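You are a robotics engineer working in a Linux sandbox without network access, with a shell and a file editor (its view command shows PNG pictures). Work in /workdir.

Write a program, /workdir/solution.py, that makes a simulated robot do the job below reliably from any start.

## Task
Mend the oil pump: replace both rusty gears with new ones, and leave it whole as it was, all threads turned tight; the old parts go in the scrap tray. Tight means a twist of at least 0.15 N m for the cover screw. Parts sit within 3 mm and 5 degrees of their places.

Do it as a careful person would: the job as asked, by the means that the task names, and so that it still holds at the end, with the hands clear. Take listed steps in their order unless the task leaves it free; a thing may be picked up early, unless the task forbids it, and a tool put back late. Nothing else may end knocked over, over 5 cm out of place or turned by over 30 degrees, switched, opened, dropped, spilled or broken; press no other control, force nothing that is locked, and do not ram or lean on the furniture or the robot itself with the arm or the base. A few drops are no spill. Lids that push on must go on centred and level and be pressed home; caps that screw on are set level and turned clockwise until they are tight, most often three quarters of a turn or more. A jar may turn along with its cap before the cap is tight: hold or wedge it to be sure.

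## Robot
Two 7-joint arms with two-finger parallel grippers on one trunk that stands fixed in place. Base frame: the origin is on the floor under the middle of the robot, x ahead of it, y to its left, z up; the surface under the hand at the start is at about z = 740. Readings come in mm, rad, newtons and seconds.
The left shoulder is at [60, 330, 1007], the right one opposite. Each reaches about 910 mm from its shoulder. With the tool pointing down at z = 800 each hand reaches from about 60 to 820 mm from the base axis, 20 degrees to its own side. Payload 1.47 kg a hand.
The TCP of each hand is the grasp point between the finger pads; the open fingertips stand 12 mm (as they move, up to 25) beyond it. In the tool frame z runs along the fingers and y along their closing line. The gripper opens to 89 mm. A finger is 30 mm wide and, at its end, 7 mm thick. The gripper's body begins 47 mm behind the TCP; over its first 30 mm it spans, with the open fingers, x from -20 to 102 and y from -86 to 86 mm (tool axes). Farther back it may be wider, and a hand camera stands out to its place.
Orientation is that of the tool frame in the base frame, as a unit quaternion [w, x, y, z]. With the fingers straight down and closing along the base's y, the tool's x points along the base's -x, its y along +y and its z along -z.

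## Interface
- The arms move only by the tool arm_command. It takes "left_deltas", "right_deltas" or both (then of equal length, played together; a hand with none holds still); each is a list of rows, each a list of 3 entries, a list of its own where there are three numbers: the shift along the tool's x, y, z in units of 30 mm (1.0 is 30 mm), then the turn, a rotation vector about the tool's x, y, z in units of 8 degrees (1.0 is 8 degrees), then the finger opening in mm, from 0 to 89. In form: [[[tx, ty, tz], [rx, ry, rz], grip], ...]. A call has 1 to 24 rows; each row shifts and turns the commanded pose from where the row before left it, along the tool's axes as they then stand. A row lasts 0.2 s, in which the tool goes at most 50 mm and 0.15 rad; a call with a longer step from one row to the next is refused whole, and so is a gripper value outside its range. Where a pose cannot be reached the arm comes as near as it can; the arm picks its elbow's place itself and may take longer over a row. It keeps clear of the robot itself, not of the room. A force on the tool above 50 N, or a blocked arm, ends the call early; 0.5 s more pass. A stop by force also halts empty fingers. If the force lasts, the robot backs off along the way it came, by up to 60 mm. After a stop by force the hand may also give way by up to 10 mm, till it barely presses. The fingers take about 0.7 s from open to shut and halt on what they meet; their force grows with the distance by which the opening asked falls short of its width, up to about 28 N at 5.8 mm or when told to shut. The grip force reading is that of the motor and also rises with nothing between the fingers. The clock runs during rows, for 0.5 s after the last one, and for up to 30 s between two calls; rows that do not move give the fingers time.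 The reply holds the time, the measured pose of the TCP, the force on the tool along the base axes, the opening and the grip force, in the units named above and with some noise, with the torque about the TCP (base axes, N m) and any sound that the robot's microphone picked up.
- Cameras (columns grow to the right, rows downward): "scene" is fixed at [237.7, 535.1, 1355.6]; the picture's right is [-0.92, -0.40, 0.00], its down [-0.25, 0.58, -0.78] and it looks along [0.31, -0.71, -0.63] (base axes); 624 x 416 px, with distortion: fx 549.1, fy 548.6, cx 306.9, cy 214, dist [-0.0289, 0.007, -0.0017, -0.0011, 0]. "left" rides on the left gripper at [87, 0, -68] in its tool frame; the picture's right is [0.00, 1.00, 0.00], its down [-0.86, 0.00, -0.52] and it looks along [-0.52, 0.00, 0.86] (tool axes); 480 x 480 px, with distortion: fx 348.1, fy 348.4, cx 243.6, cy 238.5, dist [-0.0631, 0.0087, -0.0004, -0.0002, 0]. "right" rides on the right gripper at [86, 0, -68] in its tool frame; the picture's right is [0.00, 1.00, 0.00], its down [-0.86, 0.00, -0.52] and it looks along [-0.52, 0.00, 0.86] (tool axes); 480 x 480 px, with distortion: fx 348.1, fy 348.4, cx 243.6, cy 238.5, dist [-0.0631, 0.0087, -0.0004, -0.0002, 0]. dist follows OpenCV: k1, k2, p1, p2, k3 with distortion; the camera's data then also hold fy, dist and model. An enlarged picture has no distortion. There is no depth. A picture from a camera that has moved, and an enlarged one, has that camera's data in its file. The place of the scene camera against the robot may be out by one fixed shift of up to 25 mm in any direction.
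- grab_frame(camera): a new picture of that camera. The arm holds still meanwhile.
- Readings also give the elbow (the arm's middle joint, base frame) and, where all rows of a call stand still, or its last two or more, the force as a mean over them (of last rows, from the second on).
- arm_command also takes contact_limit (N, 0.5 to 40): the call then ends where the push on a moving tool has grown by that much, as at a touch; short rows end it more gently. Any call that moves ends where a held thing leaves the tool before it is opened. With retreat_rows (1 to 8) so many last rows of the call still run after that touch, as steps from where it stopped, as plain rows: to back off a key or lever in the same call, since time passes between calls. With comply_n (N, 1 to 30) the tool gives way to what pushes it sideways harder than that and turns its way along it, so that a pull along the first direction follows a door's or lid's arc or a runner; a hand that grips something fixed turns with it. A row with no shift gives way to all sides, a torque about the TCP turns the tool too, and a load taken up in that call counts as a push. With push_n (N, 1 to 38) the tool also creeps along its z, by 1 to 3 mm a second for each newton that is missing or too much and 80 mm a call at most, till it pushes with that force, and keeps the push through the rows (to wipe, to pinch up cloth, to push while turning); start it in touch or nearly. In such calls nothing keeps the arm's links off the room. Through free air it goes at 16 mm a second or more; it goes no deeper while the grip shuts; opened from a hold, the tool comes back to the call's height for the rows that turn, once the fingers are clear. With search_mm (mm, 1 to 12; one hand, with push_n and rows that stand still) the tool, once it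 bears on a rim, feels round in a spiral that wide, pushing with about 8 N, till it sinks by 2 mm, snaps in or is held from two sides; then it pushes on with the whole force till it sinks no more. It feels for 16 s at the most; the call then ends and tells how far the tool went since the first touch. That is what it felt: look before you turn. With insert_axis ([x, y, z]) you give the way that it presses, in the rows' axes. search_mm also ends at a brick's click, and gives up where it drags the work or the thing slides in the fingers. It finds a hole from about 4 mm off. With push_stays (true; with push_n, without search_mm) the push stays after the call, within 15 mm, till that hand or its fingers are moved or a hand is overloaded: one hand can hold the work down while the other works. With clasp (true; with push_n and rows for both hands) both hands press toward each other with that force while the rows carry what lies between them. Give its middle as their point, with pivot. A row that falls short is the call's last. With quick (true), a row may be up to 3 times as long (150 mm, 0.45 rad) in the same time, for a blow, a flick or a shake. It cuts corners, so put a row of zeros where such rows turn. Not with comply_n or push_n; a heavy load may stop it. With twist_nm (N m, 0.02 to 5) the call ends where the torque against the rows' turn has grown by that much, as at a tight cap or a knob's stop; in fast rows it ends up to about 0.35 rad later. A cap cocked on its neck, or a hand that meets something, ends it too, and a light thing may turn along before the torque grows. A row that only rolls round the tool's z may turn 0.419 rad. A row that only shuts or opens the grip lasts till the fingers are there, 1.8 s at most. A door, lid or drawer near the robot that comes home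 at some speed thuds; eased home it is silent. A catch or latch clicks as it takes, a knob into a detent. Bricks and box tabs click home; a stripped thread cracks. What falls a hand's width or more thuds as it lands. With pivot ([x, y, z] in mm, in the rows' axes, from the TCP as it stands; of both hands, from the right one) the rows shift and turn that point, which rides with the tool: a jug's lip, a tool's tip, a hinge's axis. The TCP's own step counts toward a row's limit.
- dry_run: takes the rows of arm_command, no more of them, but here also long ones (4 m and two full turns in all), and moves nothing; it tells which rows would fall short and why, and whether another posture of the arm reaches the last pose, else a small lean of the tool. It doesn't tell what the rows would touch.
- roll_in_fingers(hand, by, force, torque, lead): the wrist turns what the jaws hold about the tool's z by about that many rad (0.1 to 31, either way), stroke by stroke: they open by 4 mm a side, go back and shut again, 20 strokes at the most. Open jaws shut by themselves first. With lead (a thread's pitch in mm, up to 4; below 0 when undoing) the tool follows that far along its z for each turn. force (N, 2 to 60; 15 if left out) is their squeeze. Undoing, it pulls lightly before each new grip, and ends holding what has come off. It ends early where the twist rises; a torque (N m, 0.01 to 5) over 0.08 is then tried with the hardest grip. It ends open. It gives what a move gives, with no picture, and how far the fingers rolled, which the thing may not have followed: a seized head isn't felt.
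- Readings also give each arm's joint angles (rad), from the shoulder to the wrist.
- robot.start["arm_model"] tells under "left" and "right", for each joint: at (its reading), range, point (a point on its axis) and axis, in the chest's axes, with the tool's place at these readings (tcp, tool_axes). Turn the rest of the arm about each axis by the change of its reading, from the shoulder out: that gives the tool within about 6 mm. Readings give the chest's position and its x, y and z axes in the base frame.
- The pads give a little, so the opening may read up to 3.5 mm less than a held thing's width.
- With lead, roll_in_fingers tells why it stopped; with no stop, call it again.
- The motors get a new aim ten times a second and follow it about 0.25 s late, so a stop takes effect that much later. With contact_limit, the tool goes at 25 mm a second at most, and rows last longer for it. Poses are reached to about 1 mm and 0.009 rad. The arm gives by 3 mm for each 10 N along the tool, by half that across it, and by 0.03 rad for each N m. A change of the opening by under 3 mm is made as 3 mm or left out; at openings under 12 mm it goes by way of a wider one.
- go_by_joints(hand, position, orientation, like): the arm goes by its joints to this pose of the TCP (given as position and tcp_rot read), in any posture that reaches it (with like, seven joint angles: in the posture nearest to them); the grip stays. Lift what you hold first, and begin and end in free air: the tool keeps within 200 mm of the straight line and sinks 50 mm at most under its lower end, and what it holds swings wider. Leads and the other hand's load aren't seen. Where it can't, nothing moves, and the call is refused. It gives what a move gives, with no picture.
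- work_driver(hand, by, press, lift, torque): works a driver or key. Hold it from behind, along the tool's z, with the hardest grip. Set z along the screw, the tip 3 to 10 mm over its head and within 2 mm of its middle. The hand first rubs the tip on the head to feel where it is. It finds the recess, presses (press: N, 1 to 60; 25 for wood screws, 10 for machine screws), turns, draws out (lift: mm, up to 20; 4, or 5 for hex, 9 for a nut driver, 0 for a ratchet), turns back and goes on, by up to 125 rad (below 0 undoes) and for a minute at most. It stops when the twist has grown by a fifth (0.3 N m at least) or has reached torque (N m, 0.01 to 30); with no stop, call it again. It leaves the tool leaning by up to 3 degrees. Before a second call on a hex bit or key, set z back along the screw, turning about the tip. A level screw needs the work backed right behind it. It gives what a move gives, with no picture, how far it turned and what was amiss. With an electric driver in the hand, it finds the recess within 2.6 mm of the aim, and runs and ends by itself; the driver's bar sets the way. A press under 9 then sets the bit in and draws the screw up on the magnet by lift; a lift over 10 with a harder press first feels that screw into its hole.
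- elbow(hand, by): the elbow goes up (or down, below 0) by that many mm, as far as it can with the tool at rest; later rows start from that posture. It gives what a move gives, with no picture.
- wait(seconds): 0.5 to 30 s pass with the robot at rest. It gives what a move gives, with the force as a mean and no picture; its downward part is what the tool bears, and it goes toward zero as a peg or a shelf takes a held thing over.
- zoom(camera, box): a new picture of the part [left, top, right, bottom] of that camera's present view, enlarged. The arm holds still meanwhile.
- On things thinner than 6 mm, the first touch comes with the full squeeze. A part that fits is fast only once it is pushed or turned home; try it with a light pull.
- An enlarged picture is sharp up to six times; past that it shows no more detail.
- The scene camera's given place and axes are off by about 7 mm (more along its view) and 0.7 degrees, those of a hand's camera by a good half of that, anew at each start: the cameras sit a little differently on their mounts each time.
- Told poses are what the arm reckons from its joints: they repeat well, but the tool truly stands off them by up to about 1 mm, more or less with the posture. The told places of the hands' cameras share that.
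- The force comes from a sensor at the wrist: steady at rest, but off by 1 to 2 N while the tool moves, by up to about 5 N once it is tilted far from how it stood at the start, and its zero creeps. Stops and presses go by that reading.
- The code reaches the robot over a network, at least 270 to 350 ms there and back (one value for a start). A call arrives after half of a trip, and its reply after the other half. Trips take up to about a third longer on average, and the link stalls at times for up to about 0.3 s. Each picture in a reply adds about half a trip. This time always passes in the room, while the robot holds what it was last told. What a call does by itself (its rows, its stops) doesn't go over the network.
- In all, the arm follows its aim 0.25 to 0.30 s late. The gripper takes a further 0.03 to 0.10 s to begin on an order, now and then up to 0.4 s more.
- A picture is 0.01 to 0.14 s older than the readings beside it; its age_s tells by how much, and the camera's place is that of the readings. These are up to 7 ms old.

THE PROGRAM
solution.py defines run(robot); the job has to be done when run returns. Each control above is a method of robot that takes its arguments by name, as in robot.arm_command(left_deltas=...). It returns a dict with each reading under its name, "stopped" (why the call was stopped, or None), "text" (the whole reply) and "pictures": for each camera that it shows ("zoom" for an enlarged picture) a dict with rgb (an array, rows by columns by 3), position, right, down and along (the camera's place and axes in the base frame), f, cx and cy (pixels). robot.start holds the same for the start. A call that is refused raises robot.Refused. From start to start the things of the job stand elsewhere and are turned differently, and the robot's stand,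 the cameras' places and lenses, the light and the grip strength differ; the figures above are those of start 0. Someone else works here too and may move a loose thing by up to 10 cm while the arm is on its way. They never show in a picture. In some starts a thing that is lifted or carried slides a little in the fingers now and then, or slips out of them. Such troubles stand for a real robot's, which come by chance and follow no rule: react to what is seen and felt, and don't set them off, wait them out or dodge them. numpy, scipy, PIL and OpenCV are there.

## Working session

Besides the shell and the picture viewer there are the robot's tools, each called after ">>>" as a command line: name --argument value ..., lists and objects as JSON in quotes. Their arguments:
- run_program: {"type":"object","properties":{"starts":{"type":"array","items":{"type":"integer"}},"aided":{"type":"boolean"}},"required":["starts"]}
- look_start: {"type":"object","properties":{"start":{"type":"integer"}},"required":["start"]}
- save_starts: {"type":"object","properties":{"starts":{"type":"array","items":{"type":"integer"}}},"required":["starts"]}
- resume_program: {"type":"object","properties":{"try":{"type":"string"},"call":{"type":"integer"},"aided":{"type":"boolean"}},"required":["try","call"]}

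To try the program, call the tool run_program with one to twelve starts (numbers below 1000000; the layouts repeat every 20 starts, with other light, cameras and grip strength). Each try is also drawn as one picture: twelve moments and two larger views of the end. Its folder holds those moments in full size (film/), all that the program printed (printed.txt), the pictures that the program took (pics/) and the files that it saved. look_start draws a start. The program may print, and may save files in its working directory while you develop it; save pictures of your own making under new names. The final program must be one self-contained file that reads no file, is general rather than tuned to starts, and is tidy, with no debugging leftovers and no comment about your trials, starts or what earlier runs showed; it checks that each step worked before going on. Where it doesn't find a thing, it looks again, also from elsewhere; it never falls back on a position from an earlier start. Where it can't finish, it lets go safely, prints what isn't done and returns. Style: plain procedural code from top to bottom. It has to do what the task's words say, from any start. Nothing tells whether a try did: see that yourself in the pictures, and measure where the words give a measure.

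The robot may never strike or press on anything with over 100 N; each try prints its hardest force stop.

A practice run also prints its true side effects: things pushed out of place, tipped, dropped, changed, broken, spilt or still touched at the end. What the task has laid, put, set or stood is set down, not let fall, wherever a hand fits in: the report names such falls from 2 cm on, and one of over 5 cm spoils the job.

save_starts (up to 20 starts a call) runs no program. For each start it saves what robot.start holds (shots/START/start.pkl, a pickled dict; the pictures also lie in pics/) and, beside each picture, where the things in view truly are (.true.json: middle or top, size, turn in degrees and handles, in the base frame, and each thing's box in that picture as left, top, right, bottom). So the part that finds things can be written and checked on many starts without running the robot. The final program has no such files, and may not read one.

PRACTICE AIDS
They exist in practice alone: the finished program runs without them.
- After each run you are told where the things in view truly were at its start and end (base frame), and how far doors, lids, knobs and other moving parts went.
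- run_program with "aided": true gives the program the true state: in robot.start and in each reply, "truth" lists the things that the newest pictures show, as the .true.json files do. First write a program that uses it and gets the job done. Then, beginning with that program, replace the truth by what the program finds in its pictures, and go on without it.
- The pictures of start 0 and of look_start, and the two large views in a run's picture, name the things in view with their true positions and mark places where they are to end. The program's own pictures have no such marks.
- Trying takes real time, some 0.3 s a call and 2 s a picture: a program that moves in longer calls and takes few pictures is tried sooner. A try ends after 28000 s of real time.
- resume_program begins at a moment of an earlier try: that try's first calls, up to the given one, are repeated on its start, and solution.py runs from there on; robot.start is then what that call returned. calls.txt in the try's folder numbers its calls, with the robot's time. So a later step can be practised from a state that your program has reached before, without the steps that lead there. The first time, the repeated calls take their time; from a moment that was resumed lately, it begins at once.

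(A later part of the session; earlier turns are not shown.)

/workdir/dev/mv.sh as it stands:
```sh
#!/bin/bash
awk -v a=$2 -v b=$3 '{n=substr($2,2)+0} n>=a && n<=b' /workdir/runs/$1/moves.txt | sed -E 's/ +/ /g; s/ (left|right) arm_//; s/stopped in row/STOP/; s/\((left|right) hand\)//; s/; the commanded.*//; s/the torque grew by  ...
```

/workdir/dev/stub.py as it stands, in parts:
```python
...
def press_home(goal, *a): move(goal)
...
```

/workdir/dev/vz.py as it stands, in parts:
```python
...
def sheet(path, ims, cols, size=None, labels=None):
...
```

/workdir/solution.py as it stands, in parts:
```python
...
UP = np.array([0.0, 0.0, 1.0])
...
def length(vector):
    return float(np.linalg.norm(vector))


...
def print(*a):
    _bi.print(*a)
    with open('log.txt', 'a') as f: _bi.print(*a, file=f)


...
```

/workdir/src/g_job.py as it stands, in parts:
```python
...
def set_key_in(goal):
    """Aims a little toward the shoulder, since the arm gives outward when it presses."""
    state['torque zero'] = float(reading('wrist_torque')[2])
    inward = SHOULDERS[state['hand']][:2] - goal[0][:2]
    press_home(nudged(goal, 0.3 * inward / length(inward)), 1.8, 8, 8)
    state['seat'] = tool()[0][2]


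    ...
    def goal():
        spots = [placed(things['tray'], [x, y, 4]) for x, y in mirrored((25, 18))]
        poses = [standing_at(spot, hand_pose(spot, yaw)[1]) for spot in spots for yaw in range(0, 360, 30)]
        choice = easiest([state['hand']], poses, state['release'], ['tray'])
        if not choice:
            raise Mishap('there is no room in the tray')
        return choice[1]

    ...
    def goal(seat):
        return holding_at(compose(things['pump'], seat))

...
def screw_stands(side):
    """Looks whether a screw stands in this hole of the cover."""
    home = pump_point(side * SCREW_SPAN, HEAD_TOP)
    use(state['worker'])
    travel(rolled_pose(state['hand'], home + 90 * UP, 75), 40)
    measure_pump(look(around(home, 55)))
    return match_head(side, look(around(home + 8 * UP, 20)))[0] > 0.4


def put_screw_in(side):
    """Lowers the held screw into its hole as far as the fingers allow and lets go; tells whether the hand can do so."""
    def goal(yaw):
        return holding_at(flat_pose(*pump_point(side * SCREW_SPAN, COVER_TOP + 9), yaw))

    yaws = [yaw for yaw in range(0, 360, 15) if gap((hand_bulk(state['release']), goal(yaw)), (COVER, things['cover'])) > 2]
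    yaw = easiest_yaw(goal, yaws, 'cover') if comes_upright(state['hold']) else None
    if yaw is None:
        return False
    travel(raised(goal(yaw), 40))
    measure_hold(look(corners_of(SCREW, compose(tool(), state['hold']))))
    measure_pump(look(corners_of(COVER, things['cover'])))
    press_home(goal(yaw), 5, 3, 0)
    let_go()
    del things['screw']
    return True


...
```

```bash
cd /workdir && grep -v "truth" runs/050_start161/log.txt | awk '/== step 22/{f=1} /== step 24/{f=0} f' | cut -c1-170; bash dev/mv.sh 050_start164 251 277 | cut -c1-150 | head -30
```

```text
 581.1 #234 == step 22 return_screw (-1,) real 1167
 585.6 #237    measure_pump  PUMP_COVERED pic [51] share 0.80 [599.9, 80.0, 739.8] yaw -90.3 tilt 0.0 n   0.1s
 585.6 #238    match_head share 0.34 [600.1, 124.5, 830.9] yaw -0.0 tilt 0.0
 585.6 #238    screw_stands -1 False[('cover screw', [528.0, 236.0, 745.0], -155.0, 84), ('cover screw', [600.0, 35.0, 814.0], 90.0, 0)]
 604.7 #250    match_resting screw SCREW pic [55, 56] share 0.72 [527.2, 235.3, 745.7] yaw -150.1 tilt 85.0 n   0.5s
 604.7 #250    note_place screw [527.2, 235.3, 745.6] yaw -150.1 tilt 85.0 fitted False
 633.5 #266    match_resting screw SCREW pic [59, 60] share 0.75 [519.1, 236.3, 745.6] yaw -167.9 tilt 85.0 n   0.2s
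 633.5 #266    note_place screw [519.1, 236.3, 745.6] yaw -167.9 tilt 85.0 fitted False
 633.5 #266    drag_clear screw
 637.5 #269    measure_loose screw SCREW pic [61] share 0.85 [519.5, 236.5, 745.6] yaw -167.5 tilt 85.0 n   0.1s
 644.1 #272    take screw by left opening 15 w 6.4 lean 0 hold [-6.8  0.  21.9]
 644.1 #272    put_screw_in -1 False
 649.0 #275    measure_hold  SCREW pic [62] share 0.64 [479.9, 192.5, 776.1] yaw 180.0 tilt 84.4 n [-0.26, -0.06, -0.44, 0.0, -0.65, 0.04]  2.0s
 655.2 #278    rest_on at [480. 185. 767.] dz -1.1 lean 0
 664.8 #284    match_resting screw SCREW pic [63, 64] share 0.75 [479.4, 192.0, 744.9] yaw 179.1 tilt 85.0 n   0.2s
 664.8 #284    note_place screw [479.4, 192.0, 745.6] yaw 179.1 tilt 85.0 fitted False
 669.5 #287    measure_loose screw SCREW pic [65] share 0.70 [479.5, 191.5, 744.4] yaw 179.8 tilt 85.0 n   0.1s
 676.1 #290    take screw by left opening 26 w 13.2 lean 40 hold [-0.6  0.  31.9]
 682.2 #293    measure_hold  SCREW pic [66] share 0.80 [600.1, 125.1, 867.5] yaw -179.5 tilt 0.4 n [-0.26, 0.35, 0.11, -0.0, -0.73, -0.21]  0.1s
 682.2 #294    measure_pump  PUMP_COVERED pic [67] share 0.63 [599.5, 80.6, 740.0] yaw -90.1 tilt 0.0 n   0.0s
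 703.6 #306    press_home screw calls 12 off [0.6 1.2 4.9] tip [0.7 1.2 4.9] lean 44.4 F [ 2.3  1.1 -0.8]
 704.9 #307    put_screw_in -1 True
 709.8 #310    measure_pump  PUMP_COVERED pic [68] share 0.64 [600.1, 79.9, 740.0] yaw -90.1 tilt 0.0 n   0.1s
 709.8 #311    match_head share 0.85 [600.0, 124.4, 834.0] yaw 0.0 tilt 0.0
 709.8 #311    screw_stands -1 True[('cover screw', [600.0, 124.0, 814.0], -11.0, 0), ('cover screw', [600.0, 35.0, 814.0], 90.0, 0)]
 709.8 #311 == step 23 return_screw (1,) real 1367
 714.0 #314    measure_pump  PUMP_COVERED pic [70] share 0.58 [600.4, 80.1, 739.7] yaw -90.1 tilt 0.0 n   0.1s
 714.0 #315    match_head share 0.85 [600.2, 35.6, 833.8] yaw -0.0 tilt 0.0
 714.0 #315    screw_stands 1 True[('cover screw', [600.0, 124.0, 814.0], -11.0, 0), ('cover screw', [600.0, 35.0, 814.0], 90.0, 0)]
 533.8 #251 rows 1 {'cl': 10} p [640.6,242.2,805.7] roll 288.3 lean 40.1 F [-0.1,-0.7,0.4] T [0.05,-0.01,-0.04] w 12.7 gf 28 j [40,48,-25,84,-20,67,12
 539.0 #252 rows 19 p [544.1,146.5,889.8] roll 287.3 lean 45.0 F [0.7,1.2,-0.3] T [-0.11,0.08,-0.12] w 12.7 gf 28 j [18,9,-10,128,68,47,62] bend 21 | 
 540.4 #253 left wait rows 0 {'seconds': 0.5} p [544.0,146.4,889.6] roll 287.2 lean 45.0 F [1.0,1.4,-0.3] T [-0.13,0.11,-0.15] w 12.7 gf 28 j [18,9,-1
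 542.7 #256 rows 1 p [546.2,145.5,886.8] roll 287.4 lean 44.3 F [1.0,1.3,0.4] T [-0.06,0.14,-0.16] w 12.7 gf 28 j [18,9,-10,128,68,45,62] bend 20 | | 
 545.7 #257 rows 18 {'cl': 3} p [546.2,145.8,866.2] roll 285.6 lean 44.3 F [0.8,1.0,-0.3] T [-0.09,0.1,-0.12] w 12.7 gf 28 j [18,12,-9,128,71,45,59] b
 547.4 #258 rows 4 p [546.1,144.4,866.0] roll 285.7 lean 44.3 F [1.7,1.5,0.4] T [-0.11,0.04,-0.09] w 12.7 gf 28 j [18,12,-9,128,71,44,59] bend 18 | | 
 549.1 #259 rows 10 {'cl': 3} p [546.5,145.3,861.6] roll 285.2 lean 44.4 F [1.6,1.2,1.1] T [-0.07,0.04,-0.1] w 12.7 gf 28 j [18,13,-9,128,72,44,58] be
 550.2 #260 rows 1 p [545.3,145.2,865.6] roll 285.5 lean 44.4 F [0.5,1.2,-0.2] T [-0.11,0.07,-0.1] w 12.7 gf 28 j [17,12,-9,128,70,45,59] bend 19 | | 
 552.0 #261 rows 10 {'cl': 3} p [546.6,145.3,861.4] roll 285.1 lean 44.4 F [0.9,1.0,0.4] T [-0.1,0.07,-0.11] w 12.7 gf 28 j [17,13,-9,128,71,45,58] be
 553.6 #262 rows 4 p [546.4,144.6,861.5] roll 285.2 lean 44.2 F [1.2,0.3,2.4] T [-0.16,0.07,-0.12] w 12.7 gf 28 j [17,13,-9,128,71,45,58] bend 18 | | 
 555.0 #263 rows 8 {'cl': 3} p [546.2,145.1,861.5] roll 285.2 lean 44.2 F [0.8,1.6,1.3] T [-0.12,0.11,-0.15] w 12.7 gf 28 j [17,13,-9,128,71,45,58] be
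 556.1 #264 rows 1 p [545.9,146.6,865.7] roll 285.7 lean 44.2 F [0.8,0.8,-0.3] T [-0.06,0.1,-0.13] w 12.7 gf 28 j [17,12,-9,128,71,45,59] bend 18 | | 
 557.7 #265 rows 10 {'cl': 3} p [546.1,146.8,861.6] roll 285.4 lean 44.2 F [0.7,1.0,0.5] T [-0.06,0.06,-0.09] w 12.7 gf 28 j [17,13,-9,128,71,44,58] b
 559.4 #266 rows 4 p [545.5,145.7,861.7] roll 285.5 lean 44.2 F [0.7,0.8,0.1] T [-0.1,0.07,-0.12] w 12.7 gf 28 j [17,12,-9,128,71,44,58] bend 17 | | 
 560.7 #267 rows 8 {'cl': 3} p [545.8,146.2,861.7] roll 285.5 lean 44.2 F [0.7,1.2,0.3] T [-0.11,0.06,-0.1] w 12.7 gf 28 j [17,12,-9,128,71,44,58] ben
 561.8 #268 rows 1 p [545.5,146.0,865.6] roll 285.8 lean 44.2 F [0.5,1.2,-0.5] T [-0.13,0.05,-0.1] w 12.7 gf 28 j [17,12,-9,128,71,44,59] bend 18 | | 
 563.4 #269 rows 10 {'cl': 3} p [545.4,146.0,861.6] roll 285.3 lean 44.3 F [0.8,1.1,0.2] T [-0.12,0.06,-0.11] w 12.7 gf 28 j [17,13,-9,128,71,45,58] b
 565.0 #270 rows 4 p [544.9,145.6,861.6] roll 285.3 lean 44.3 F [0.8,0.9,0.7] T [-0.12,0.07,-0.12] w 12.7 gf 28 j [17,12,-9,128,71,45,58] bend 18 | | 
 566.4 #271 rows 8 {'cl': 3} p [545.2,146.0,861.6] roll 285.3 lean 44.3 F [0.6,1.5,0.6] T [-0.11,0.07,-0.1] w 12.7 gf 28 j [17,12,-9,128,71,44,58] ben
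 567.5 #272 rows 1 p [544.3,145.6,865.4] roll 285.6 lean 44.2 F [0.9,0.9,-0.1] T [-0.06,0.1,-0.15] w 12.7 gf 28 j [17,12,-9,128,71,45,58] bend 18 | | 
 569.2 #273 rows 10 {'cl': 3} p [544.8,145.9,860.0] roll 285.2 lean 44.2 F [0.7,0.9,-0.3] T [-0.08,0.08,-0.13] w 12.7 gf 28 j [17,13,-8,128,71,44,58] 
 570.9 #274 rows 4 p [545.2,145.4,859.5] roll 285.2 lean 44.1 F [0.6,1.1,-0.3] T [-0.1,0.07,-0.11] w 12.7 gf 28 j [17,13,-8,128,71,44,58] bend 17 | | 
 573.2 #275 rows 7 {'cl': 3} p [544.5,144.9,842.3] roll 283.7 lean 44.2 F [0.7,1.0,0.0] T [-0.08,0.09,-0.12] w 12.7 gf 28 j [17,15,-8,128,74,44,55] be
 574.5 #276 rows 1 p [544.5,145.0,842.5] roll 283.7 lean 44.2 F [0.8,0.9,-0.1] T [-0.08,0.1,-0.13] w 26.0 gf 0 j [17,15,-8,128,74,44,55] bend 15 | | 
 580.4 #277 rows 24 p [548.3,131.3,906.6] roll 163.3 lean 16.8 F [-0.8,-0.3,0.4] T [0.06,-0.1,-0.04] w 40.0 gf 0 j [22,27,3,89,-6,81,-13] bend 80 | | 
```

```bash
cd /workdir && bash dev/mv.sh 050_start161 293 307 | cut -c1-120; for s in 154 156 157 159 160 161 162 163 164 165; do grep -B1 "screw_stands" runs/050_start$s/log.txt | grep -o "match_head share [0-9.]*\|screw_stands -\?1 [A-Za-z]*" | tr '\n' ' '; echo; done; grep -h "snug True" runs/050*/log.txt | awk '{print $6}' | sort -n | tr '\n' ' '
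```

```text
 684.8 #295 rows 1 p [599.9,101.4,885.9] roll 114.0 lean 44.8 F [2.1,0.3,-1.3] T [0.08,0.25,0.2] w 13.2 gf 27 j [33,51,7
 688.6 #296 rows 18 {'cl': 3} p [600.4,102.9,854.7] roll 115.8 lean 44.1 F [2.6,0.7,-0.9] T [0.03,0.24,0.19] w 13.2 gf 2
 690.3 #297 rows 4 p [599.9,103.6,854.6] roll 115.7 lean 44.2 F [1.8,1.2,-1.3] T [0.05,0.23,0.18] w 13.2 gf 28 j [32,52,
 691.7 #298 rows 6 {'cl': 3} p [600.2,103.6,854.3] roll 115.7 lean 44.2 F [1.7,1.0,-1.3] T [0.08,0.23,0.16] w 13.2 gf 27
 692.8 #299 rows 1 p [600.6,101.0,858.4] roll 116.1 lean 44.7 F [1.9,0.4,-1.9] T [0.13,0.23,0.18] w 13.2 gf 28 j [33,53,
 694.5 #300 rows 7 {'cl': 3} p [600.8,102.7,854.7] roll 116.2 lean 44.6 F [2.0,1.5,-1.2] T [0.08,0.25,0.18] w 13.2 gf 28
 696.2 #301 rows 4 p [600.7,102.9,854.4] roll 116.3 lean 44.7 F [2.8,2.6,-0.1] T [0.1,0.24,0.19] w 13.2 gf 28 j [33,53,7
 697.6 #302 rows 6 {'cl': 3} p [600.8,102.6,854.5] roll 116.2 lean 44.6 F [2.5,1.8,-0.4] T [0.08,0.23,0.19] w 13.2 gf 28
 698.8 #303 rows 1 p [599.9,102.4,857.6] roll 115.3 lean 44.4 F [1.9,0.6,-1.6] T [0.09,0.24,0.17] w 13.2 gf 28 j [33,52,
 700.5 #304 rows 7 {'cl': 3} p [600.6,102.8,854.3] roll 115.8 lean 44.5 F [2.2,1.1,-0.7] T [0.03,0.24,0.21] w 13.2 gf 28
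 702.2 #305 rows 4 p [600.3,103.1,854.1] roll 115.9 lean 44.3 F [1.9,1.1,-0.6] T [0.03,0.24,0.21] w 13.2 gf 28 j [33,52,
 703.6 #306 rows 6 {'cl': 3} p [600.5,103.2,854.0] roll 115.9 lean 44.4 F [2.3,1.1,-0.8] T [0.03,0.24,0.21] w 13.2 gf 27
 704.9 #307 rows 1 p [600.5,103.1,854.0] roll 115.9 lean 44.4 F [2.0,0.9,-1.2] T [0.04,0.24,0.19] w 25.6 gf 0 j [33,52,7
match_head share 0.84 screw_stands -1 True match_head share 0.82 screw_stands 1 True 
match_head share 0.90 screw_stands -1 True match_head share 0.90 screw_stands 1 True 
match_head share 0.90 screw_stands -1 True match_head share 0.89 screw_stands 1 True 
match_head share 0.89 screw_stands -1 True match_head share 0.89 screw_stands 1 True 
match_head share 0.90 screw_stands -1 True match_head share 0.90 screw_stands 1 True 
match_head share 0.34 screw_stands -1 False match_head share 0.85 screw_stands -1 True match_head share 0.85 screw_stands 1 True 
match_head share 0.92 screw_stands -1 True match_head share 0.90 screw_stands 1 True 
match_head share 0.87 screw_stands -1 True match_head share 0.88 screw_stands 1 True 
match_head share 0.36 screw_stands -1 False match_head share 0.85 screw_stands -1 True match_head share 0.28 screw_stands 1 False 
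match_head share 0.90 screw_stands -1 True match_head share 0.90 screw_stands 1 True 
0.30 0.31 0.32 0.33 0.34 0.35 0.36 0.36 0.36 0.36 0.37 0.37 0.37 0.38 0.38 0.39 0.41 0.43 
```

```bash
cd /workdir && python3 - <<'E'
p='src/g_job.py'; s=open(p).read()
for a,b in (("length(inward)), 1.8, 8, 8)","length(inward)), 2.6, 8, 8)"),("8 * UP, 20)))[0] > 0.4\n","8 * UP, 20)))[0] > 0.55\n"),("press_home(goal(yaw), 5, 3, 0)","press_home(goal(yaw), 7, 3, 0)")):
    assert s.count(a)==1, a; s=s.replace(a,b)
open(p,'w').write(s)
E
python3 dev/build.py final && cp solution.py dev/final_B.py && rm -rf src_B && cp -r src src_B && python3 - <<'E'
import ast, re, builtins
s=open('/workdir/solution.py').read(); t=ast.parse(s)
names=[n.name for n in t.body if isinstance(n,(ast.FunctionDef,ast.ClassDef))]
for n in t.body:
    if isinstance(n,ast.Assign):
        names+=[x.id for tg in n.targets for x in ast.walk(tg) if isinstance(x,ast.Name)]
    if isinstance(n,(ast.Import,ast.ImportFrom)): names+=[a.asname or a.name for a in n.names]
loads=[x.id for x in ast.walk(t) if isinstance(x,ast.Name) and isinstance(x.ctx,ast.Load)]
print('unused', [n for n in names if n not in loads])
stores={x.id for x in ast.walk(t) if isinstance(x,ast.Name) and isinstance(x.ctx,ast.Store)}|{a.arg for x in ast.walk(t) if isinstance(x,ast.arguments) for a in x.args+x.kwonlyargs+[y for y in (x.vararg,x.kwarg) if y]}|{x.name for x in ast.walk(t) if isinstance(x,(ast.FunctionDef,ast.ExceptHandler))}
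print('undefined', {n for n in loads if n not in stores and n not in names and not hasattr(builtins,n)})
print('longest', max(map(len,s.split('\n'))), 'files', re.findall(r'open\(|pickle|truth|imwrite', s), 'prints', s.count('print('))
E
timeout 300 python3 dev/stub.py 0 1 2 9 14 17
```

```text
1873 lines
unused ['run']
undefined set()
longest 136 files [] prints 2
layout 2 The pump is mended.
     sim 301 calls 118 cpu 13
layout 9 The pump is mended.
     sim 238 calls 97 cpu 9
layout 14 The pump is mended.
     sim 226 calls 98 cpu 8
layout 17 The pump is mended.
     sim 219 calls 91 cpu 7
```

>>> run_program --starts '[312,313,314,315,316,317,318,319,320,321,322,323]'

```text
start 312: the program ran to its end; ended at 1005 s after 430 calls; force stops 0; side effects: none; picture: runs/051_start312/film.png
truly, at the start (base frame, mm): new gear middle [584.0, 78.0, 764.0], turned 119.0 degrees; new gear middle [579.0, 9.0, 764.0], turned -105.0 degrees; wear plate middle [500.0, 80.0, 799.0], turned -90.0 degrees; pump cover middle [500.0, 80.0, 817.0], turned -90.0 degrees; cover screw middle [500.0, 124.0, 806.0], turned -90.0 degrees; cover screw middle [500.0, 36.0, 806.0], turned -90.0 degrees; scrap tray top [575.0, 230.0, 744.0], turned -82.0 degrees; hex key middle [353.0, -40.0, 788.0], turned -128.0 degrees; gear block middle [490.0, -95.0, 755.0], turned -90.0 degrees; key block middle [353.0, -40.0, 760.0], turned -128.0 degrees; scrap tray middle [575.0, 230.0, 755.0], turned -82.0 degrees; leaflet middle [791.0, 9.0, 873.0], turned -83.0 degrees; copper bearing shell middle [478.0, 490.0, 760.0], turned 180.0 degrees; silver bearing shell middle [522.0, 490.0, 760.0], turned 180.0 degrees; rod flange nut middle [390.0, 510.0, 746.0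], turned -73.0 degrees
truly, at the end (base frame, mm): new gear middle [500.0, 95.0, 788.0], turned 18.0 degrees; new gear middle [500.0, 65.0, 788.0], turned -72.0 degrees; wear plate middle [500.0, 80.0, 799.0], turned -89.0 degrees; pump cover middle [500.0, 79.0, 817.0], turned -90.0 degrees; cover screw middle [500.0, 124.0, 806.0], turned 67.0 degrees; cover screw middle [500.0, 36.0, 806.0], turned 129.0 degrees; rusty gear middle [589.0, 257.0, 768.0], turned -60.0 degrees; rusty gear middle [562.0, 203.0, 768.0], turned -72.0 degrees; scrap tray top [575.0, 230.0, 744.0], turned -82.0 degrees; copper bearing shell middle [478.0, 490.0, 760.0], turned 180.0 degrees; silver bearing shell middle [522.0, 490.0, 760.0], turned 180.0 degrees; shell board middle [500.0, 525.0, 751.0], turned -180.0 degrees; short wrist pin middle [500.0, 565.0, 757.0], turned -90.0 degrees
Setback: the new gear 1 is no longer where it was.
The pump is mended.

start 313: the program ran to its end; ended at 1262 s after 555 calls; force stops 0; side effects: none; picture: runs/051_start313/film.png
truly, at the start (base frame, mm): new gear middle [702.0, -276.0, 764.0], turned -156.0 degrees; new gear middle [482.0, -95.0, 758.0], turned 37.0 degrees; wear plate middle [600.0, -70.0, 799.0], turned -90.0 degrees; pump cover middle [600.0, -70.0, 817.0], turned -90.0 degrees; cover screw middle [600.0, -26.0, 806.0], turned -90.0 degrees; cover screw middle [600.0, -114.0, 806.0], turned -90.0 degrees; scrap tray top [533.0, 115.0, 744.0], turned -104.0 degrees; scrap tray middle [533.0, 115.0, 755.0], turned -104.0 degrees; hex key middle [413.0, -312.0, 788.0], turned -89.0 degrees; rod flange nut middle [490.0, 360.0, 746.0], turned -73.0 degrees; key block middle [413.0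, -312.0, 760.0], turned -89.0 degrees; copper bearing shell middle [578.0, 340.0, 760.0], turned 180.0 degrees; silver bearing shell middle [622.0, 340.0, 760.0], turned 180.0 degrees; gear block middle [590.0, -245.0, 755.0], turned -90.0 degrees; rod flange nut middle [490.0, 420.0, 746.0], turned -90.0 degrees; shell board middle [600.0, 375.0, 751.0], turned -180.0 degrees
truly, at the end (base frame, mm): new gear middle [600.0, -55.0, 788.0], turned -162.0 degrees; new gear middle [600.0, -85.0, 788.0], turned -36.0 degrees; wear plate middle [600.0, -70.0, 799.0], turned -90.0 degrees; pump cover middle [601.0, -70.0, 817.0], turned -90.0 degrees; cover screw middle [600.0, -26.0, 806.0], turned 9.0 degrees; cover screw middle [600.0, -114.0, 806.0], turned 125.0 degrees; rusty gear middle [521.0, 144.0, 768.0], turned -60.0 degrees; rusty gear middle [544.0, 87.0, 768.0], turned -46.0 degrees; scrap tray top [533.0, 115.0, 744.0], turned -104.0 degrees; hex key middle [413.0, -311.0, 788.0], turned 91.0 degrees; key block middle [412.0, -311.0, 760.0], turned -89.0 degrees; rod flange nut middle [490.0, 420.0, 746.0], turned -90.0 degrees; rod flange nut middle [490.0, 360.0, 746.0], turned -73.0 degrees; copper bearing shell middle [578.0, 340.0, 760.0], turned 180.0 degrees
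Setback: the new gear 2 has left the fingers.
Setback: the key has left the fingers.
Setback: could not take the key: the fingers met something on the way down.
Setback: could not take the key: the fingers met something on the way down.
The pump is mended.

start 314: the program ran to its end; ended at 871 s after 367 calls; force stops 0; side effects: none; picture: runs/051_start314/film.png
truly, at the start (base frame, mm): new gear middle [415.0, 70.0, 764.0], turned 180.0 degrees; new gear middle [604.0, -122.0, 764.0], turned 124.0 degrees; wear plate middle [500.0, 80.0, 799.0], turned -90.0 degrees; pump cover middle [500.0, 80.0, 817.0], turned -90.0 degrees; cover screw middle [500.0, 124.0, 806.0], turned -90.0 degrees; cover screw middle [500.0, 36.0, 806.0], turned -90.0 degrees; scrap tray top [415.0, 251.0, 744.0], turned 33.0 degrees; hex key middle [316.0, -71.0, 788.0], turned -103.0 degrees; key block middle [316.0, -71.0, 760.0], turned -103.0 degrees; gear block middle [490.0, -95.0, 755.0], turned -90.0 degrees; scrap tray middle [415.0, 251.0, 755.0], turned 33.0 degrees; copper bearing shell middle [478.0, 490.0, 760.0], turned 180.0 degrees; rod flange nut middle [390.0, 510.0, 746.0], turned -73.0 degrees; silver bearing shell middle [522.0, 490.0, 760.0], turned 180.0 degrees; shell board middle [500.0, 525.0, 751.0], turned -180.0 degrees; rod flange nut middle [390.0, 570.0, 746.0], turned -90.0 degrees
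truly, at the end (base frame, mm): wear plate middle [500.0, 79.0, 799.0], turned -89.0 degrees; pump cover middle [500.0, 79.0, 817.0], turned -90.0 degrees; cover screw middle [500.0, 124.0, 806.0], turned 5.0 degrees; cover screw middle [500.0, 36.0, 806.0], turned 6.0 degrees; rusty gear middle [426.0, 279.0, 768.0], turned -60.0 degrees; rusty gear middle [403.0, 223.0, 768.0], turned -72.0 degrees; scrap tray top [415.0, 251.0, 744.0], turned 33.0 degrees; rod flange nut middle [390.0, 510.0, 746.0], turned -73.0 degrees; scrap tray middle [415.0, 251.0, 755.0], turned 33.0 degrees; copper bearing shell middle [478.0, 490.0, 760.0], turned 180.0 degrees; rod flange nut middle [390.0, 570.0, 746.0], turned -90.0 degrees; silver bearing shell middle [522.0, 490.0, 760.0], turned 180.0 degrees; shell board middle [500.0, 525.0, 751.0], turned -180.0 degrees; short wrist pin middle [500.0, 565.0, 757.0], turned -90.0 degrees; hex key middle [316.0, -70.0, 788.0], turned -103.0 degrees
The pump is mended.

start 315: the program ran to its end; ended at 1071 s after 463 calls; force stops 0; side effects: none; picture: runs/051_start315/film.png
truly, at the start (base frame, mm): new gear middle [747.0, -223.0, 764.0], turned 90.0 degrees; new gear middle [742.0, -100.0, 758.0], turned 99.0 degrees; wear plate middle [650.0, 30.0, 799.0], turned -90.0 degrees; pump cover middle [650.0, 30.0, 817.0], turned -90.0 degrees; cover screw middle [650.0, 74.0, 806.0], turned -90.0 degrees; cover screw middle [650.0, -14.0, 806.0], turned -90.0 degrees; scrap tray top [698.0, 214.0, 744.0], turned -61.0 degrees; hex key middle [503.0, -83.0, 788.0], turned -93.0 degrees; key block middle [503.0, -83.0, 760.0], turned -93.0 degrees; gear block middle [660.0, -125.0, 755.0],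 turned -84.0 degrees; rod flange nut middle [540.0, 460.0, 746.0], turned -73.0 degrees; copper bearing shell middle [628.0, 440.0, 760.0], turned 180.0 degrees; scrap tray middle [698.0, 214.0, 755.0], turned -61.0 degrees
truly, at the end (base frame, mm): wear plate middle [650.0, 30.0, 799.0], turned -90.0 degrees; pump cover middle [650.0, 30.0, 817.0], turned -89.0 degrees; cover screw middle [650.0, 74.0, 806.0], turned 73.0 degrees; cover screw middle [650.0, -14.0, 806.0], turned 131.0 degrees; rusty gear middle [702.0, 245.0, 768.0], turned -58.0 degrees; rusty gear middle [695.0, 184.0, 768.0], turned -72.0 degrees; rod flange nut middle [540.0, 460.0, 746.0], turned -73.0 degrees; rod flange nut middle [540.0, 520.0, 746.0], turned -90.0 degrees
Setback: the key does not go in.
The pump is mended.

start 316: the program ran to its end; ended at 1337 s after 606 calls; force stops 0; side effects: none; picture: runs/051_start316/film.png
truly, at the start (base frame, mm): new gear middle [419.0, -161.0, 764.0], turned 3.0 degrees; new gear middle [655.0, -297.0, 764.0], turned 159.0 degrees; wear plate middle [500.0, -70.0, 799.0], turned -90.0 degrees; pump cover middle [500.0, -70.0, 817.0], turned -90.0 degrees; cover screw middle [500.0, -26.0, 806.0], turned -90.0 degrees; cover screw middle [500.0, -114.0, 806.0], turned -90.0 degrees; scrap tray top [491.0, 88.0, 744.0], turned -117.0 degrees; gear block middle [561.0, -258.0, 755.0], turned -64.0 degrees; scrap tray middle [491.0, 88.0, 755.0], turned -117.0 degrees; copper bearing shell middle [478.0, 340.0, 760.0], turned 180.0 degrees; hex key middle [310.0, -149.0, 788.0], turned -76.0 degrees; silver bearing shell middle [522.0, 340.0, 760.0], turned 180.0 degrees; rod flange nut middle [390.0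, 360.0, 746.0], turned -73.0 degrees; shell board middle [500.0, 375.0, 751.0], turned -180.0 degrees; key block middle [310.0, -149.0, 760.0], turned -76.0 degrees; short wrist pin middle [500.0, 415.0, 757.0], turned -90.0 degrees
truly, at the end (base frame, mm): new gear middle [500.0, -85.0, 788.0], turned 1.0 degrees; wear plate middle [500.0, -70.0, 799.0], turned -90.0 degrees; pump cover middle [500.0, -70.0, 817.0], turned -90.0 degrees; cover screw middle [500.0, -26.0, 806.0], turned -63.0 degrees; cover screw middle [500.0, -114.0, 806.0], turned -58.0 degrees; rusty gear middle [496.0, 58.0, 768.0], turned -90.0 degrees; scrap tray top [491.0, 88.0, 744.0], turned -117.0 degrees; hex key middle [312.0, -150.0, 788.0], turned -77.0 degrees; copper bearing shell middle [478.0, 340.0, 760.0], turned 180.0 degrees; shell board middle [500.0, 375.0, 751.0], turned -180.0 degrees; key block middle [312.0, -151.0, 760.0], turned -76.0 degrees; silver bearing shell middle [522.0, 340.0, 760.0], turned 180.0 degrees
Setback: the new gear 1 has left the fingers.
Setback: the key has left the fingers.
Setback: could not take the key: the fingers met something on the way down.
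Setback: could not take the key: the fingers met something on the way down.
The pump is mended.

start 317: the program ran to its end; ended at 883 s after 370 calls; force stops 0; side effects: none; picture: runs/051_start317/film.png
truly, at the start (base frame, mm): new gear middle [496.0, -327.0, 764.0], turned -110.0 degrees; new gear middle [419.0, -121.0, 764.0], turned -47.0 degrees; wear plate middle [500.0, -70.0, 799.0], turned -90.0 degrees; pump cover middle [500.0, -70.0, 817.0], turned -90.0 degrees; cover screw middle [500.0, -26.0, 806.0], turned -90.0 degrees; cover screw middle [500.0, -114.0, 806.0], turned -90.0 degrees; scrap tray top [443.0, 136.0, 744.0], turned -118.0 degrees; hex key middle [317.0, -305.0, 788.0], turned -91.0 degrees; key block middle [317.0, -305.0, 760.0], turned -91.0 degrees; scrap tray middle [443.0, 136.0, 755.0], turned -118.0 degrees; gear block middle [490.0, -245.0, 755.0], turned -90.0 degrees; copper bearing shell middle [478.0, 340.0, 760.0], turned 180.0 degrees; rod flange nut middle [390.0, 360.0, 746.0], turned -73.0 degrees; silver bearing shell middle [522.0, 340.0, 760.0], turned 180.0 degrees
truly, at the end (base frame, mm): new gear middle [500.0, -55.0, 788.0], turned -127.0 degrees; new gear middle [500.0, -85.0, 788.0], turned 0.0 degrees; wear plate middle [500.0, -70.0, 799.0], turned -90.0 degrees; pump cover middle [500.0, -70.0, 817.0], turned -90.0 degrees; cover screw middle [500.0, -26.0, 806.0], turned 69.0 degrees; cover screw middle [500.0, -114.0, 806.0], turned -177.0 degrees; rusty gear middle [441.0, 167.0, 768.0], turned -59.0 degrees; rusty gear middle [448.0, 106.0, 768.0], turned -43.0 degrees; scrap tray top [443.0, 136.0, 744.0], turned -118.0 degrees; hex key middle [317.0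, -306.0, 788.0], turned -91.0 degrees; key block middle [317.0, -306.0, 760.0], turned -91.0 degrees; copper bearing shell middle [478.0, 340.0, 760.0], turned 180.0 degrees; short wrist pin middle [500.0, 415.0, 757.0], turned -90.0 degrees; shell board middle [500.0, 375.0, 751.0], turned -180.0 degrees; silver bearing shell middle [522.0, 340.0, 760.0], turned 180.0 degrees; gear block middle [490.0, -245.0, 755.0], turned -90.0 degrees
Setback: the plate is no longer where it was.
The pump is mended.

start 318: the program ran to its end; ended at 1132 s after 499 calls; force stops 0; side effects: none; picture: runs/051_start318/film.png
truly, at the start (base frame, mm): new gear middle [511.0, -178.0, 761.0], turned 10.0 degrees; new gear middle [471.0, -348.0, 758.0], turned 152.0 degrees; wear plate middle [550.0, -70.0, 799.0], turned -90.0 degrees; pump cover middle [550.0, -70.0, 817.0], turned -90.0 degrees; cover screw middle [550.0, -26.0, 806.0], turned -90.0 degrees; cover screw middle [550.0, -114.0, 806.0], turned -90.0 degrees; scrap tray top [486.0, 70.0, 744.0], turned -75.0 degrees; hex key middle [367.0, -283.0, 788.0], turned -79.0 degrees; scrap tray middle [486.0, 70.0, 755.0], turned -75.0 degrees; key block middle [367.0, -283.0, 760.0], turned -79.0 degrees; gear block middle [534.0, -264.0, 755.0], turned -117.0 degrees; copper bearing shell middle [528.0, 340.0, 760.0], turned 180.0 degrees; silver bearing shell middle [572.0, 340.0, 760.0], turned 180.0 degrees; rod flange nut middle [440.0, 360.0, 746.0], turned -73.0 degrees; shell board middle [550.0, 375.0, 751.0], turned -180.0 degrees; short wrist pin middle [550.0, 415.0, 757.0], turned -90.0 degrees
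truly, at the end (base frame, mm): new gear middle [550.0, -55.0, 788.0], turned -162.0 degrees; wear plate middle [550.0, -70.0, 799.0], turned -90.0 degrees; pump cover middle [550.0, -70.0, 817.0], turned -90.0 degrees; cover screw middle [550.0, -26.0, 806.0], turned -178.0 degrees; cover screw middle [550.0, -114.0, 806.0], turned -168.0 degrees; rusty gear middle [510.0, 51.0, 768.0], turned -90.0 degrees; scrap tray top [486.0, 70.0, 744.0], turned -75.0 degrees; hex key middle [369.0, -283.0, 788.0], turned -79.0 degrees; key block middle [369.0, -283.0, 760.0], turned -79.0 degrees; copper bearing shell middle [528.0, 340.0, 760.0], turned 180.0 degrees; shell board middle [550.0, 375.0, 751.0], turned -180.0 degrees; gear block middle [534.0, -264.0, 755.0], turned -117.0 degrees; silver bearing shell middle [572.0, 340.0, 760.0], turned 180.0 degrees
Setback: the new gear 1 has left the fingers.
Setback: the plate has left the fingers.
The pump is mended.

start 319: the program ran to its end; ended at 874 s after 353 calls; force stops 0; side effects: none; picture: runs/051_start319/film.png
truly, at the start (base frame, mm): new gear middle [682.0, -100.0, 764.0], turned -131.0 degrees; new gear middle [501.0, -11.0, 764.0], turned -162.0 degrees; wear plate middle [600.0, -20.0, 799.0], turned -90.0 degrees; pump cover middle [600.0, -20.0, 817.0], turned -90.0 degrees; cover screw middle [600.0, 24.0, 806.0], turned -90.0 degrees; cover screw middle [600.0, -64.0, 806.0], turned -90.0 degrees; scrap tray top [620.0, 202.0, 744.0], turned -102.0 degrees; hex key middle [458.0, -203.0, 788.0], turned -82.0 degrees; key block middle [458.0, -203.0, 760.0], turned -82.0 degrees; gear block middle [590.0, -195.0, 755.0], turned -90.0 degrees; scrap tray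 middle [620.0, 202.0, 755.0], turned -102.0 degrees
truly, at the end (base frame, mm): wear plate middle [600.0, -20.0, 799.0], turned -90.0 degrees; pump cover middle [600.0, -20.0, 817.0], turned -90.0 degrees; cover screw middle [600.0, 24.0, 806.0], turned 13.0 degrees; cover screw middle [600.0, -64.0, 806.0], turned 132.0 degrees; rusty gear middle [609.0, 230.0, 768.0], turned -61.0 degrees; rusty gear middle [632.0, 173.0, 768.0], turned -42.0 degrees; scrap tray top [620.0, 202.0, 744.0], turned -102.0 degrees; hex key middle [458.0, -204.0, 788.0], turned -82.0 degrees; rod flange nut middle [490.0, 410.0, 746.0], turned -73.0 degrees; rod flange nut middle [490.0, 470.0, 746.0], turned -90.0 degrees; key block middle [458.0, -205.0, 760.0], turned -82.0 degrees; copper bearing shell middle [578.0, 390.0, 760.0], turned 180.0 degrees
The pump is mended.

start 320: the program ran to its end; ended at 1119 s after 484 calls; force stops 0; side effects: none; picture: runs/051_start320/film.png
truly, at the start (base frame, mm): new gear middle [491.0, 53.0, 757.0], turned 1.0 degrees; new gear middle [620.0, -143.0, 757.0], turned -28.0 degrees; wear plate middle [500.0, -70.0, 799.0], turned -90.0 degrees; pump cover middle [500.0, -70.0, 817.0], turned -90.0 degrees; cover screw middle [500.0, -26.0, 806.0], turned -90.0 degrees; cover screw middle [500.0, -114.0, 806.0], turned -90.0 degrees; scrap tray top [500.0, 144.0, 744.0], turned -95.0 degrees; gear block middle [490.0, -245.0, 755.0], turned -90.0 degrees; hex key middle [363.0, -157.0, 788.0], turned -116.0 degrees; scrap tray middle [500.0, 144.0, 755.0], turned -95.0 degrees; leaflet middle [755.0, -57.0, 873.0], turned -102.0 degrees; key block middle [363.0, -156.0, 760.0], turned -116.0 degrees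; copper bearing shell middle [478.0, 340.0, 760.0], turned 180.0 degrees; rod flange nut middle [390.0, 360.0, 746.0], turned -73.0 degrees; silver bearing shell middle [522.0, 340.0, 760.0], turned 180.0 degrees; shell board middle [500.0, 375.0, 751.0], turned -180.0 degrees
truly, at the end (base frame, mm): new gear middle [500.0, -85.0, 788.0], turned -36.0 degrees; new gear middle [500.0, -55.0, 788.0], turned 90.0 degrees; wear plate middle [500.0, -70.0, 799.0], turned -89.0 degrees; pump cover middle [500.0, -70.0, 817.0], turned -90.0 degrees; cover screw middle [500.0, -26.0, 806.0], turned 66.0 degrees; cover screw middle [500.0, -114.0, 806.0], turned 123.0 degrees; rusty gear middle [485.0, 170.0, 768.0], turned -60.0 degrees; rusty gear middle [515.0, 118.0, 768.0], turned -42.0 degrees; scrap tray top [500.0, 144.0, 744.0], turned -95.0 degrees; rod flange nut middle [390.0, 420.0, 746.0], turned -90.0 degrees; rod flange nut middle [390.0, 360.0, 746.0], turned -73.0 degrees; hex key middle [362.0, -158.0, 788.0], turned -116.0 degrees; copper bearing shell middle [478.0, 340.0, 760.0], turned 180.0 degrees; short wrist pin middle [500.0, 415.0, 757.0], turned -90.0 degrees; shell board middle [500.0, 375.0, 751.0], turned -180.0 degrees; silver bearing shell middle [522.0, 340.0, 760.0], turned 180.0 degrees
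The pump is mended.

start 321: the program ran to its end; ended at 992 s after 412 calls; force stops 0; side effects: none; picture: runs/051_start321/film.png
truly, at the start (base frame, mm): new gear middle [516.0, 70.0, 764.0], turned -173.0 degrees; new gear middle [698.0, -70.0, 764.0], turned 180.0 degrees; wear plate middle [600.0, 80.0, 799.0], turned -90.0 degrees; pump cover middle [600.0, 80.0, 817.0], turned -90.0 degrees; cover screw middle [600.0, 124.0, 806.0], turned -90.0 degrees; cover screw middle [600.0, 36.0, 806.0], turned -90.0 degrees; scrap tray top [589.0, 287.0, 744.0], turned -75.0 degrees; hex key middle [452.0, -98.0, 788.0], turned -96.0 degrees; key block middle [452.0, -98.0, 760.0], turned -96.0 degrees; scrap tray middle [589.0, 287.0, 755.0], turned -75.0 degrees; gear block middle [590.0, -95.0, 755.0], turned -90.0 degrees; rod flange nut middle [490.0, 510.0, 746.0], turned -73.0 degrees; copper bearing shell middle [578.0, 490.0, 760.0], turned 180.0 degrees
truly, at the end (base frame, mm): new gear middle [600.0, 95.0, 788.0], turned -123.0 degrees; wear plate middle [600.0, 80.0, 799.0], turned -89.0 degrees; pump cover middle [600.0, 79.0, 817.0], turned -90.0 degrees; cover screw middle [600.0, 124.0, 806.0], turned 71.0 degrees; cover screw middle [600.0, 36.0, 806.0], turned -143.0 degrees; rusty gear middle [600.0, 315.0, 768.0], turned -59.0 degrees; rusty gear middle [579.0, 258.0, 768.0], turned -72.0 degrees; scrap tray top [589.0, 287.0, 744.0], turned -75.0 degrees; hex key middle [454.0, -94.0, 788.0], turned -96.0 degrees; copper bearing shell middle [578.0, 490.0, 760.0], turned 180.0 degrees
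The pump is mended.

start 322: the program ran to its end; ended at 949 s after 379 calls; force stops 0; side effects: none; picture: runs/051_start322/film.png
truly, at the start (base frame, mm): new gear middle [746.0, -279.0, 764.0], turned 138.0 degrees; new gear middle [562.0, -150.0, 757.0], turned 10.0 degrees; wear plate middle [650.0, -20.0, 799.0], turned -90.0 degrees; pump cover middle [650.0, -20.0, 817.0], turned -90.0 degrees; cover screw middle [650.0, 24.0, 806.0], turned -90.0 degrees; cover screw middle [650.0, -64.0, 806.0], turned -90.0 degrees; scrap tray top [587.0, 148.0, 744.0], turned -46.0 degrees; hex key middle [533.0, -267.0, 788.0], turned -119.0 degrees; key block middle [533.0, -267.0, 760.0], turned -119.0 degrees; scrap tray middle [587.0, 148.0, 755.0], turned -46.0 degrees; gear block middle [536.0, -65.0, 755.0], turned -82.0 degrees; rod flange nut middle [540.0, 410.0, 746.0], turned -73.0 degrees; copper bearing shell middle [628.0, 390.0, 760.0], turned 180.0 degrees; rod flange nut middle [540.0, 470.0, 746.0], turned -90.0 degrees; silver bearing shell middle [672.0, 390.0, 760.0], turned 180.0 degrees; shell board middle [650.0, 425.0, 751.0], turned -180.0 degrees
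truly, at the end (base frame, mm): wear plate middle [650.0, -20.0, 799.0], turned -91.0 degrees; pump cover middle [650.0, -20.0, 817.0], turned -91.0 degrees; cover screw middle [650.0, 24.0, 806.0], turned 72.0 degrees; cover screw middle [650.0, -64.0, 806.0], turned -112.0 degrees; rusty gear middle [592.0, 118.0, 768.0], turned -90.0 degrees; rusty gear middle [583.0, 179.0, 768.0], turned -42.0 degrees; scrap tray top [587.0, 148.0, 744.0], turned -46.0 degrees; hex key middle [532.0, -267.0, 788.0], turned -119.0 degrees; rod flange nut middle [540.0, 410.0, 746.0], turned -73.0 degrees; key block middle [532.0, -267.0, 760.0], turned -119.0 degrees; rod flange nut middle [540.0, 470.0, 746.0], turned -90.0 degrees
The pump is mended.

start 323: the program ran to its end; ended at 922 s after 386 calls; force stops 0; side effects: none; picture: runs/051_start323/film.png
truly, at the start (base frame, mm): new gear middle [651.0, -213.0, 764.0], turned 143.0 degrees; new gear middle [506.0, -11.0, 764.0], turned 34.0 degrees; wear plate middle [600.0, 30.0, 799.0], turned -90.0 degrees; pump cover middle [600.0, 30.0, 817.0], turned -90.0 degrees; cover screw middle [600.0, 74.0, 806.0], turned -90.0 degrees; cover screw middle [600.0, -14.0, 806.0], turned -90.0 degrees; scrap tray top [527.0, 223.0, 744.0], turned -75.0 degrees; hex key middle [439.0, -176.0, 788.0], turned -86.0 degrees; key block middle [439.0, -176.0, 760.0], turned -86.0 degrees; scrap tray middle [527.0, 223.0, 755.0], turned -75.0 degrees
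truly, at the end (base frame, mm): new gear middle [600.0, 15.0, 788.0], turned 72.0 degrees; wear plate middle [600.0, 30.0, 799.0], turned -90.0 degrees; pump cover middle [600.0, 30.0, 817.0], turned -90.0 degrees; cover screw middle [600.0, 74.0, 806.0], turned 75.0 degrees; cover screw middle [600.0, -14.0, 806.0], turned 127.0 degrees; rusty gear middle [517.0, 195.0, 768.0], turned -90.0 degrees; rusty gear middle [538.0, 252.0, 768.0], turned -72.0 degrees; hex key middle [439.0, -174.0, 788.0], turned -86.0 degrees; key block middle [439.0, -174.0, 760.0], turned -86.0 degrees; scrap tray middle [527.0, 223.0, 755.0], turned -75.0 degrees
The pump is mended.
```

```bash
cd /workdir && cmp solution.py dev/final_B.py && echo same
ls runs/051_start312 runs/051_start312/film; python3 - <<'E'
import cv2, glob, numpy as np
print(cv2.imread('/workdir/runs/051_start312/film.png').shape, [ (f.split('/')[-1], cv2.imread(f).shape) for f in sorted(glob.glob('/workdir/runs/051_start312/film/*.png'))[-3:]])
print([f.split('/')[-1] for f in sorted(glob.glob('/workdir/runs/051_start312/pics/*.png'))[-8:]])
E
```

```text
same
runs/051_start312:
calls.txt
film
film.png
pics
printed.txt
solution.py

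runs/051_start312/film:
00_0s.png
01_40s.png
02_71s.png
03_116s.png
04_165s.png
05_243s.png
06_308s.png
07_431s.png
08_594s.png
09_777s.png
10_867s.png
11_1005s.png
(1000, 1280, 3) [('09_777s.png', (400, 640, 3)), ('10_867s.png', (400, 640, 3)), ('11_1005s.png', (400, 640, 3))]
['408_zoom.png', '436_zoom.png', '437_zoom.png', '441_zoom.png', '442_zoom.png', '472_zoom.png', '473_zoom.png', '478_zoom.png']
```

View /workdir/runs/051_start313/film.png

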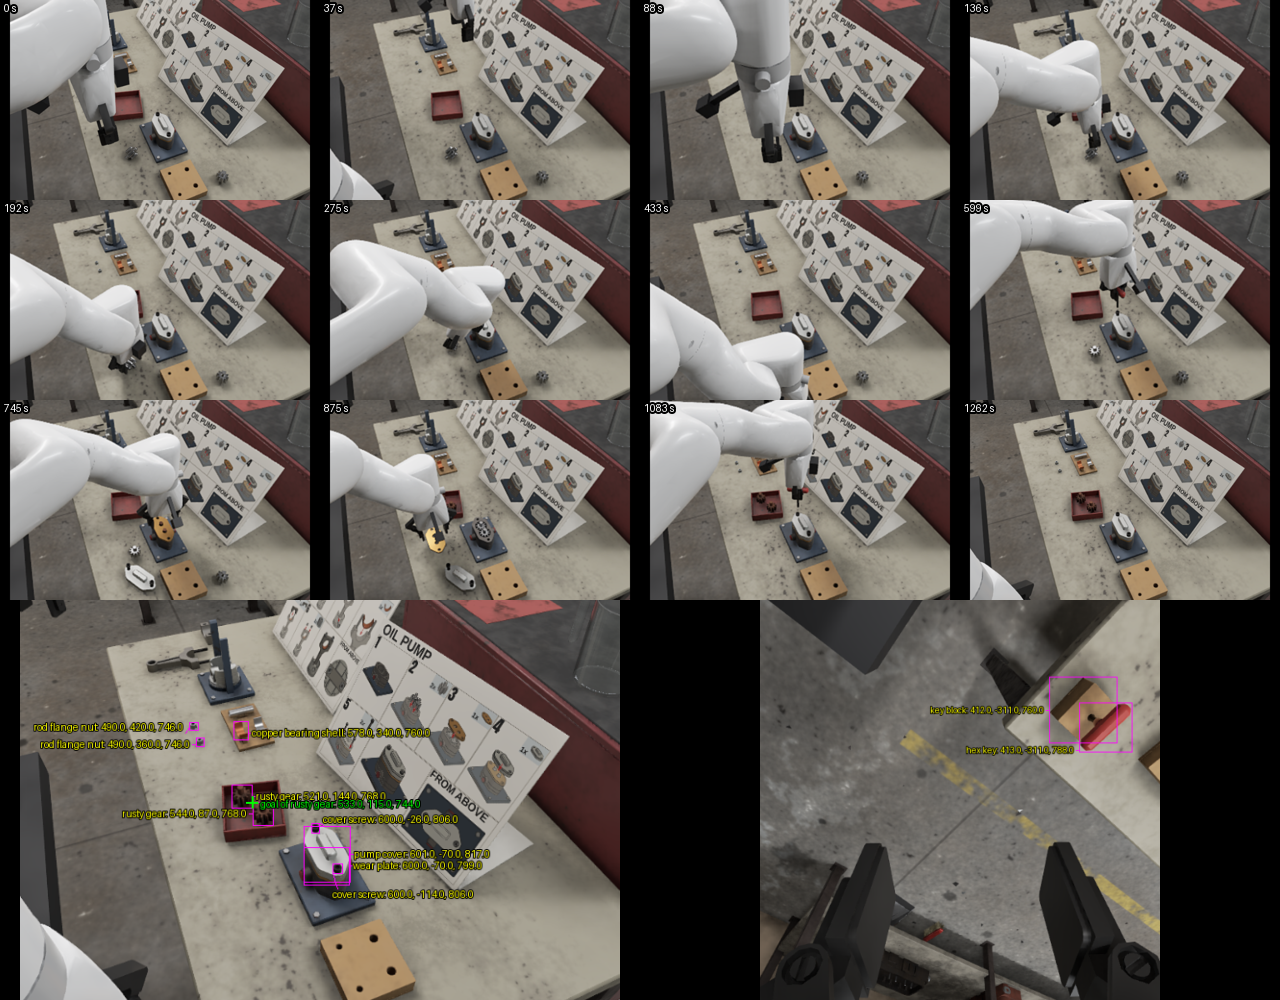

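```bash
cd /workdir && cat > dev/t_end.py <<'E'
import sys; sys.path.insert(0,'/workdir/dev')
from vz import *
ends, lab, seq, lab2 = [], [], [], []
for s in range(312, 324):
    d = f'/workdir/runs/051_start{s}/'
    ends.append(cv2.imread(sorted(glob.glob(d + 'film/*.png'))[-1])[..., ::-1]); lab.append(s)
    fs = sorted(glob.glob(d + 'pics/*_zoom.png'))
    # last enlarged picture centred on blue pump base without brass
    pick = None
    for f in fs[len(fs) // 3:]:
        im = cv2.imread(f).astype(float) + 3; b, g, r = np.moveaxis(im, 2, 0)
        brass = ((g / b > 1.6) & (r / g > 1.05) & (r / g < 1.5) & (r > 110)).mean()
        blue = ((b / r > 1.15) & (b > 35)).mean()
        seq.append((s, f, brass, blue))
import itertools
ims = []
for s in range(312, 324):
    L = [x for x in seq if x[0] == s]
    k = max(i for i, x in enumerate(L) if x[2] > 0.05)
    while k > 0 and not (L[k][2] < 0.01 and L[k][3] > 0.08): k -= 1
    ims.append(cv2.imread(L[k][1])[..., ::-1]); lab2.append('%d %s' % (s, L[k][1].split('/')[-1]))
sheet('/workdir/v/a.png', ends, 3, 600, lab); sheet('/workdir/v/b.png', ims, 4, 400, lab2)
E
python3 dev/t_end.py
```

```text
(no output)
```

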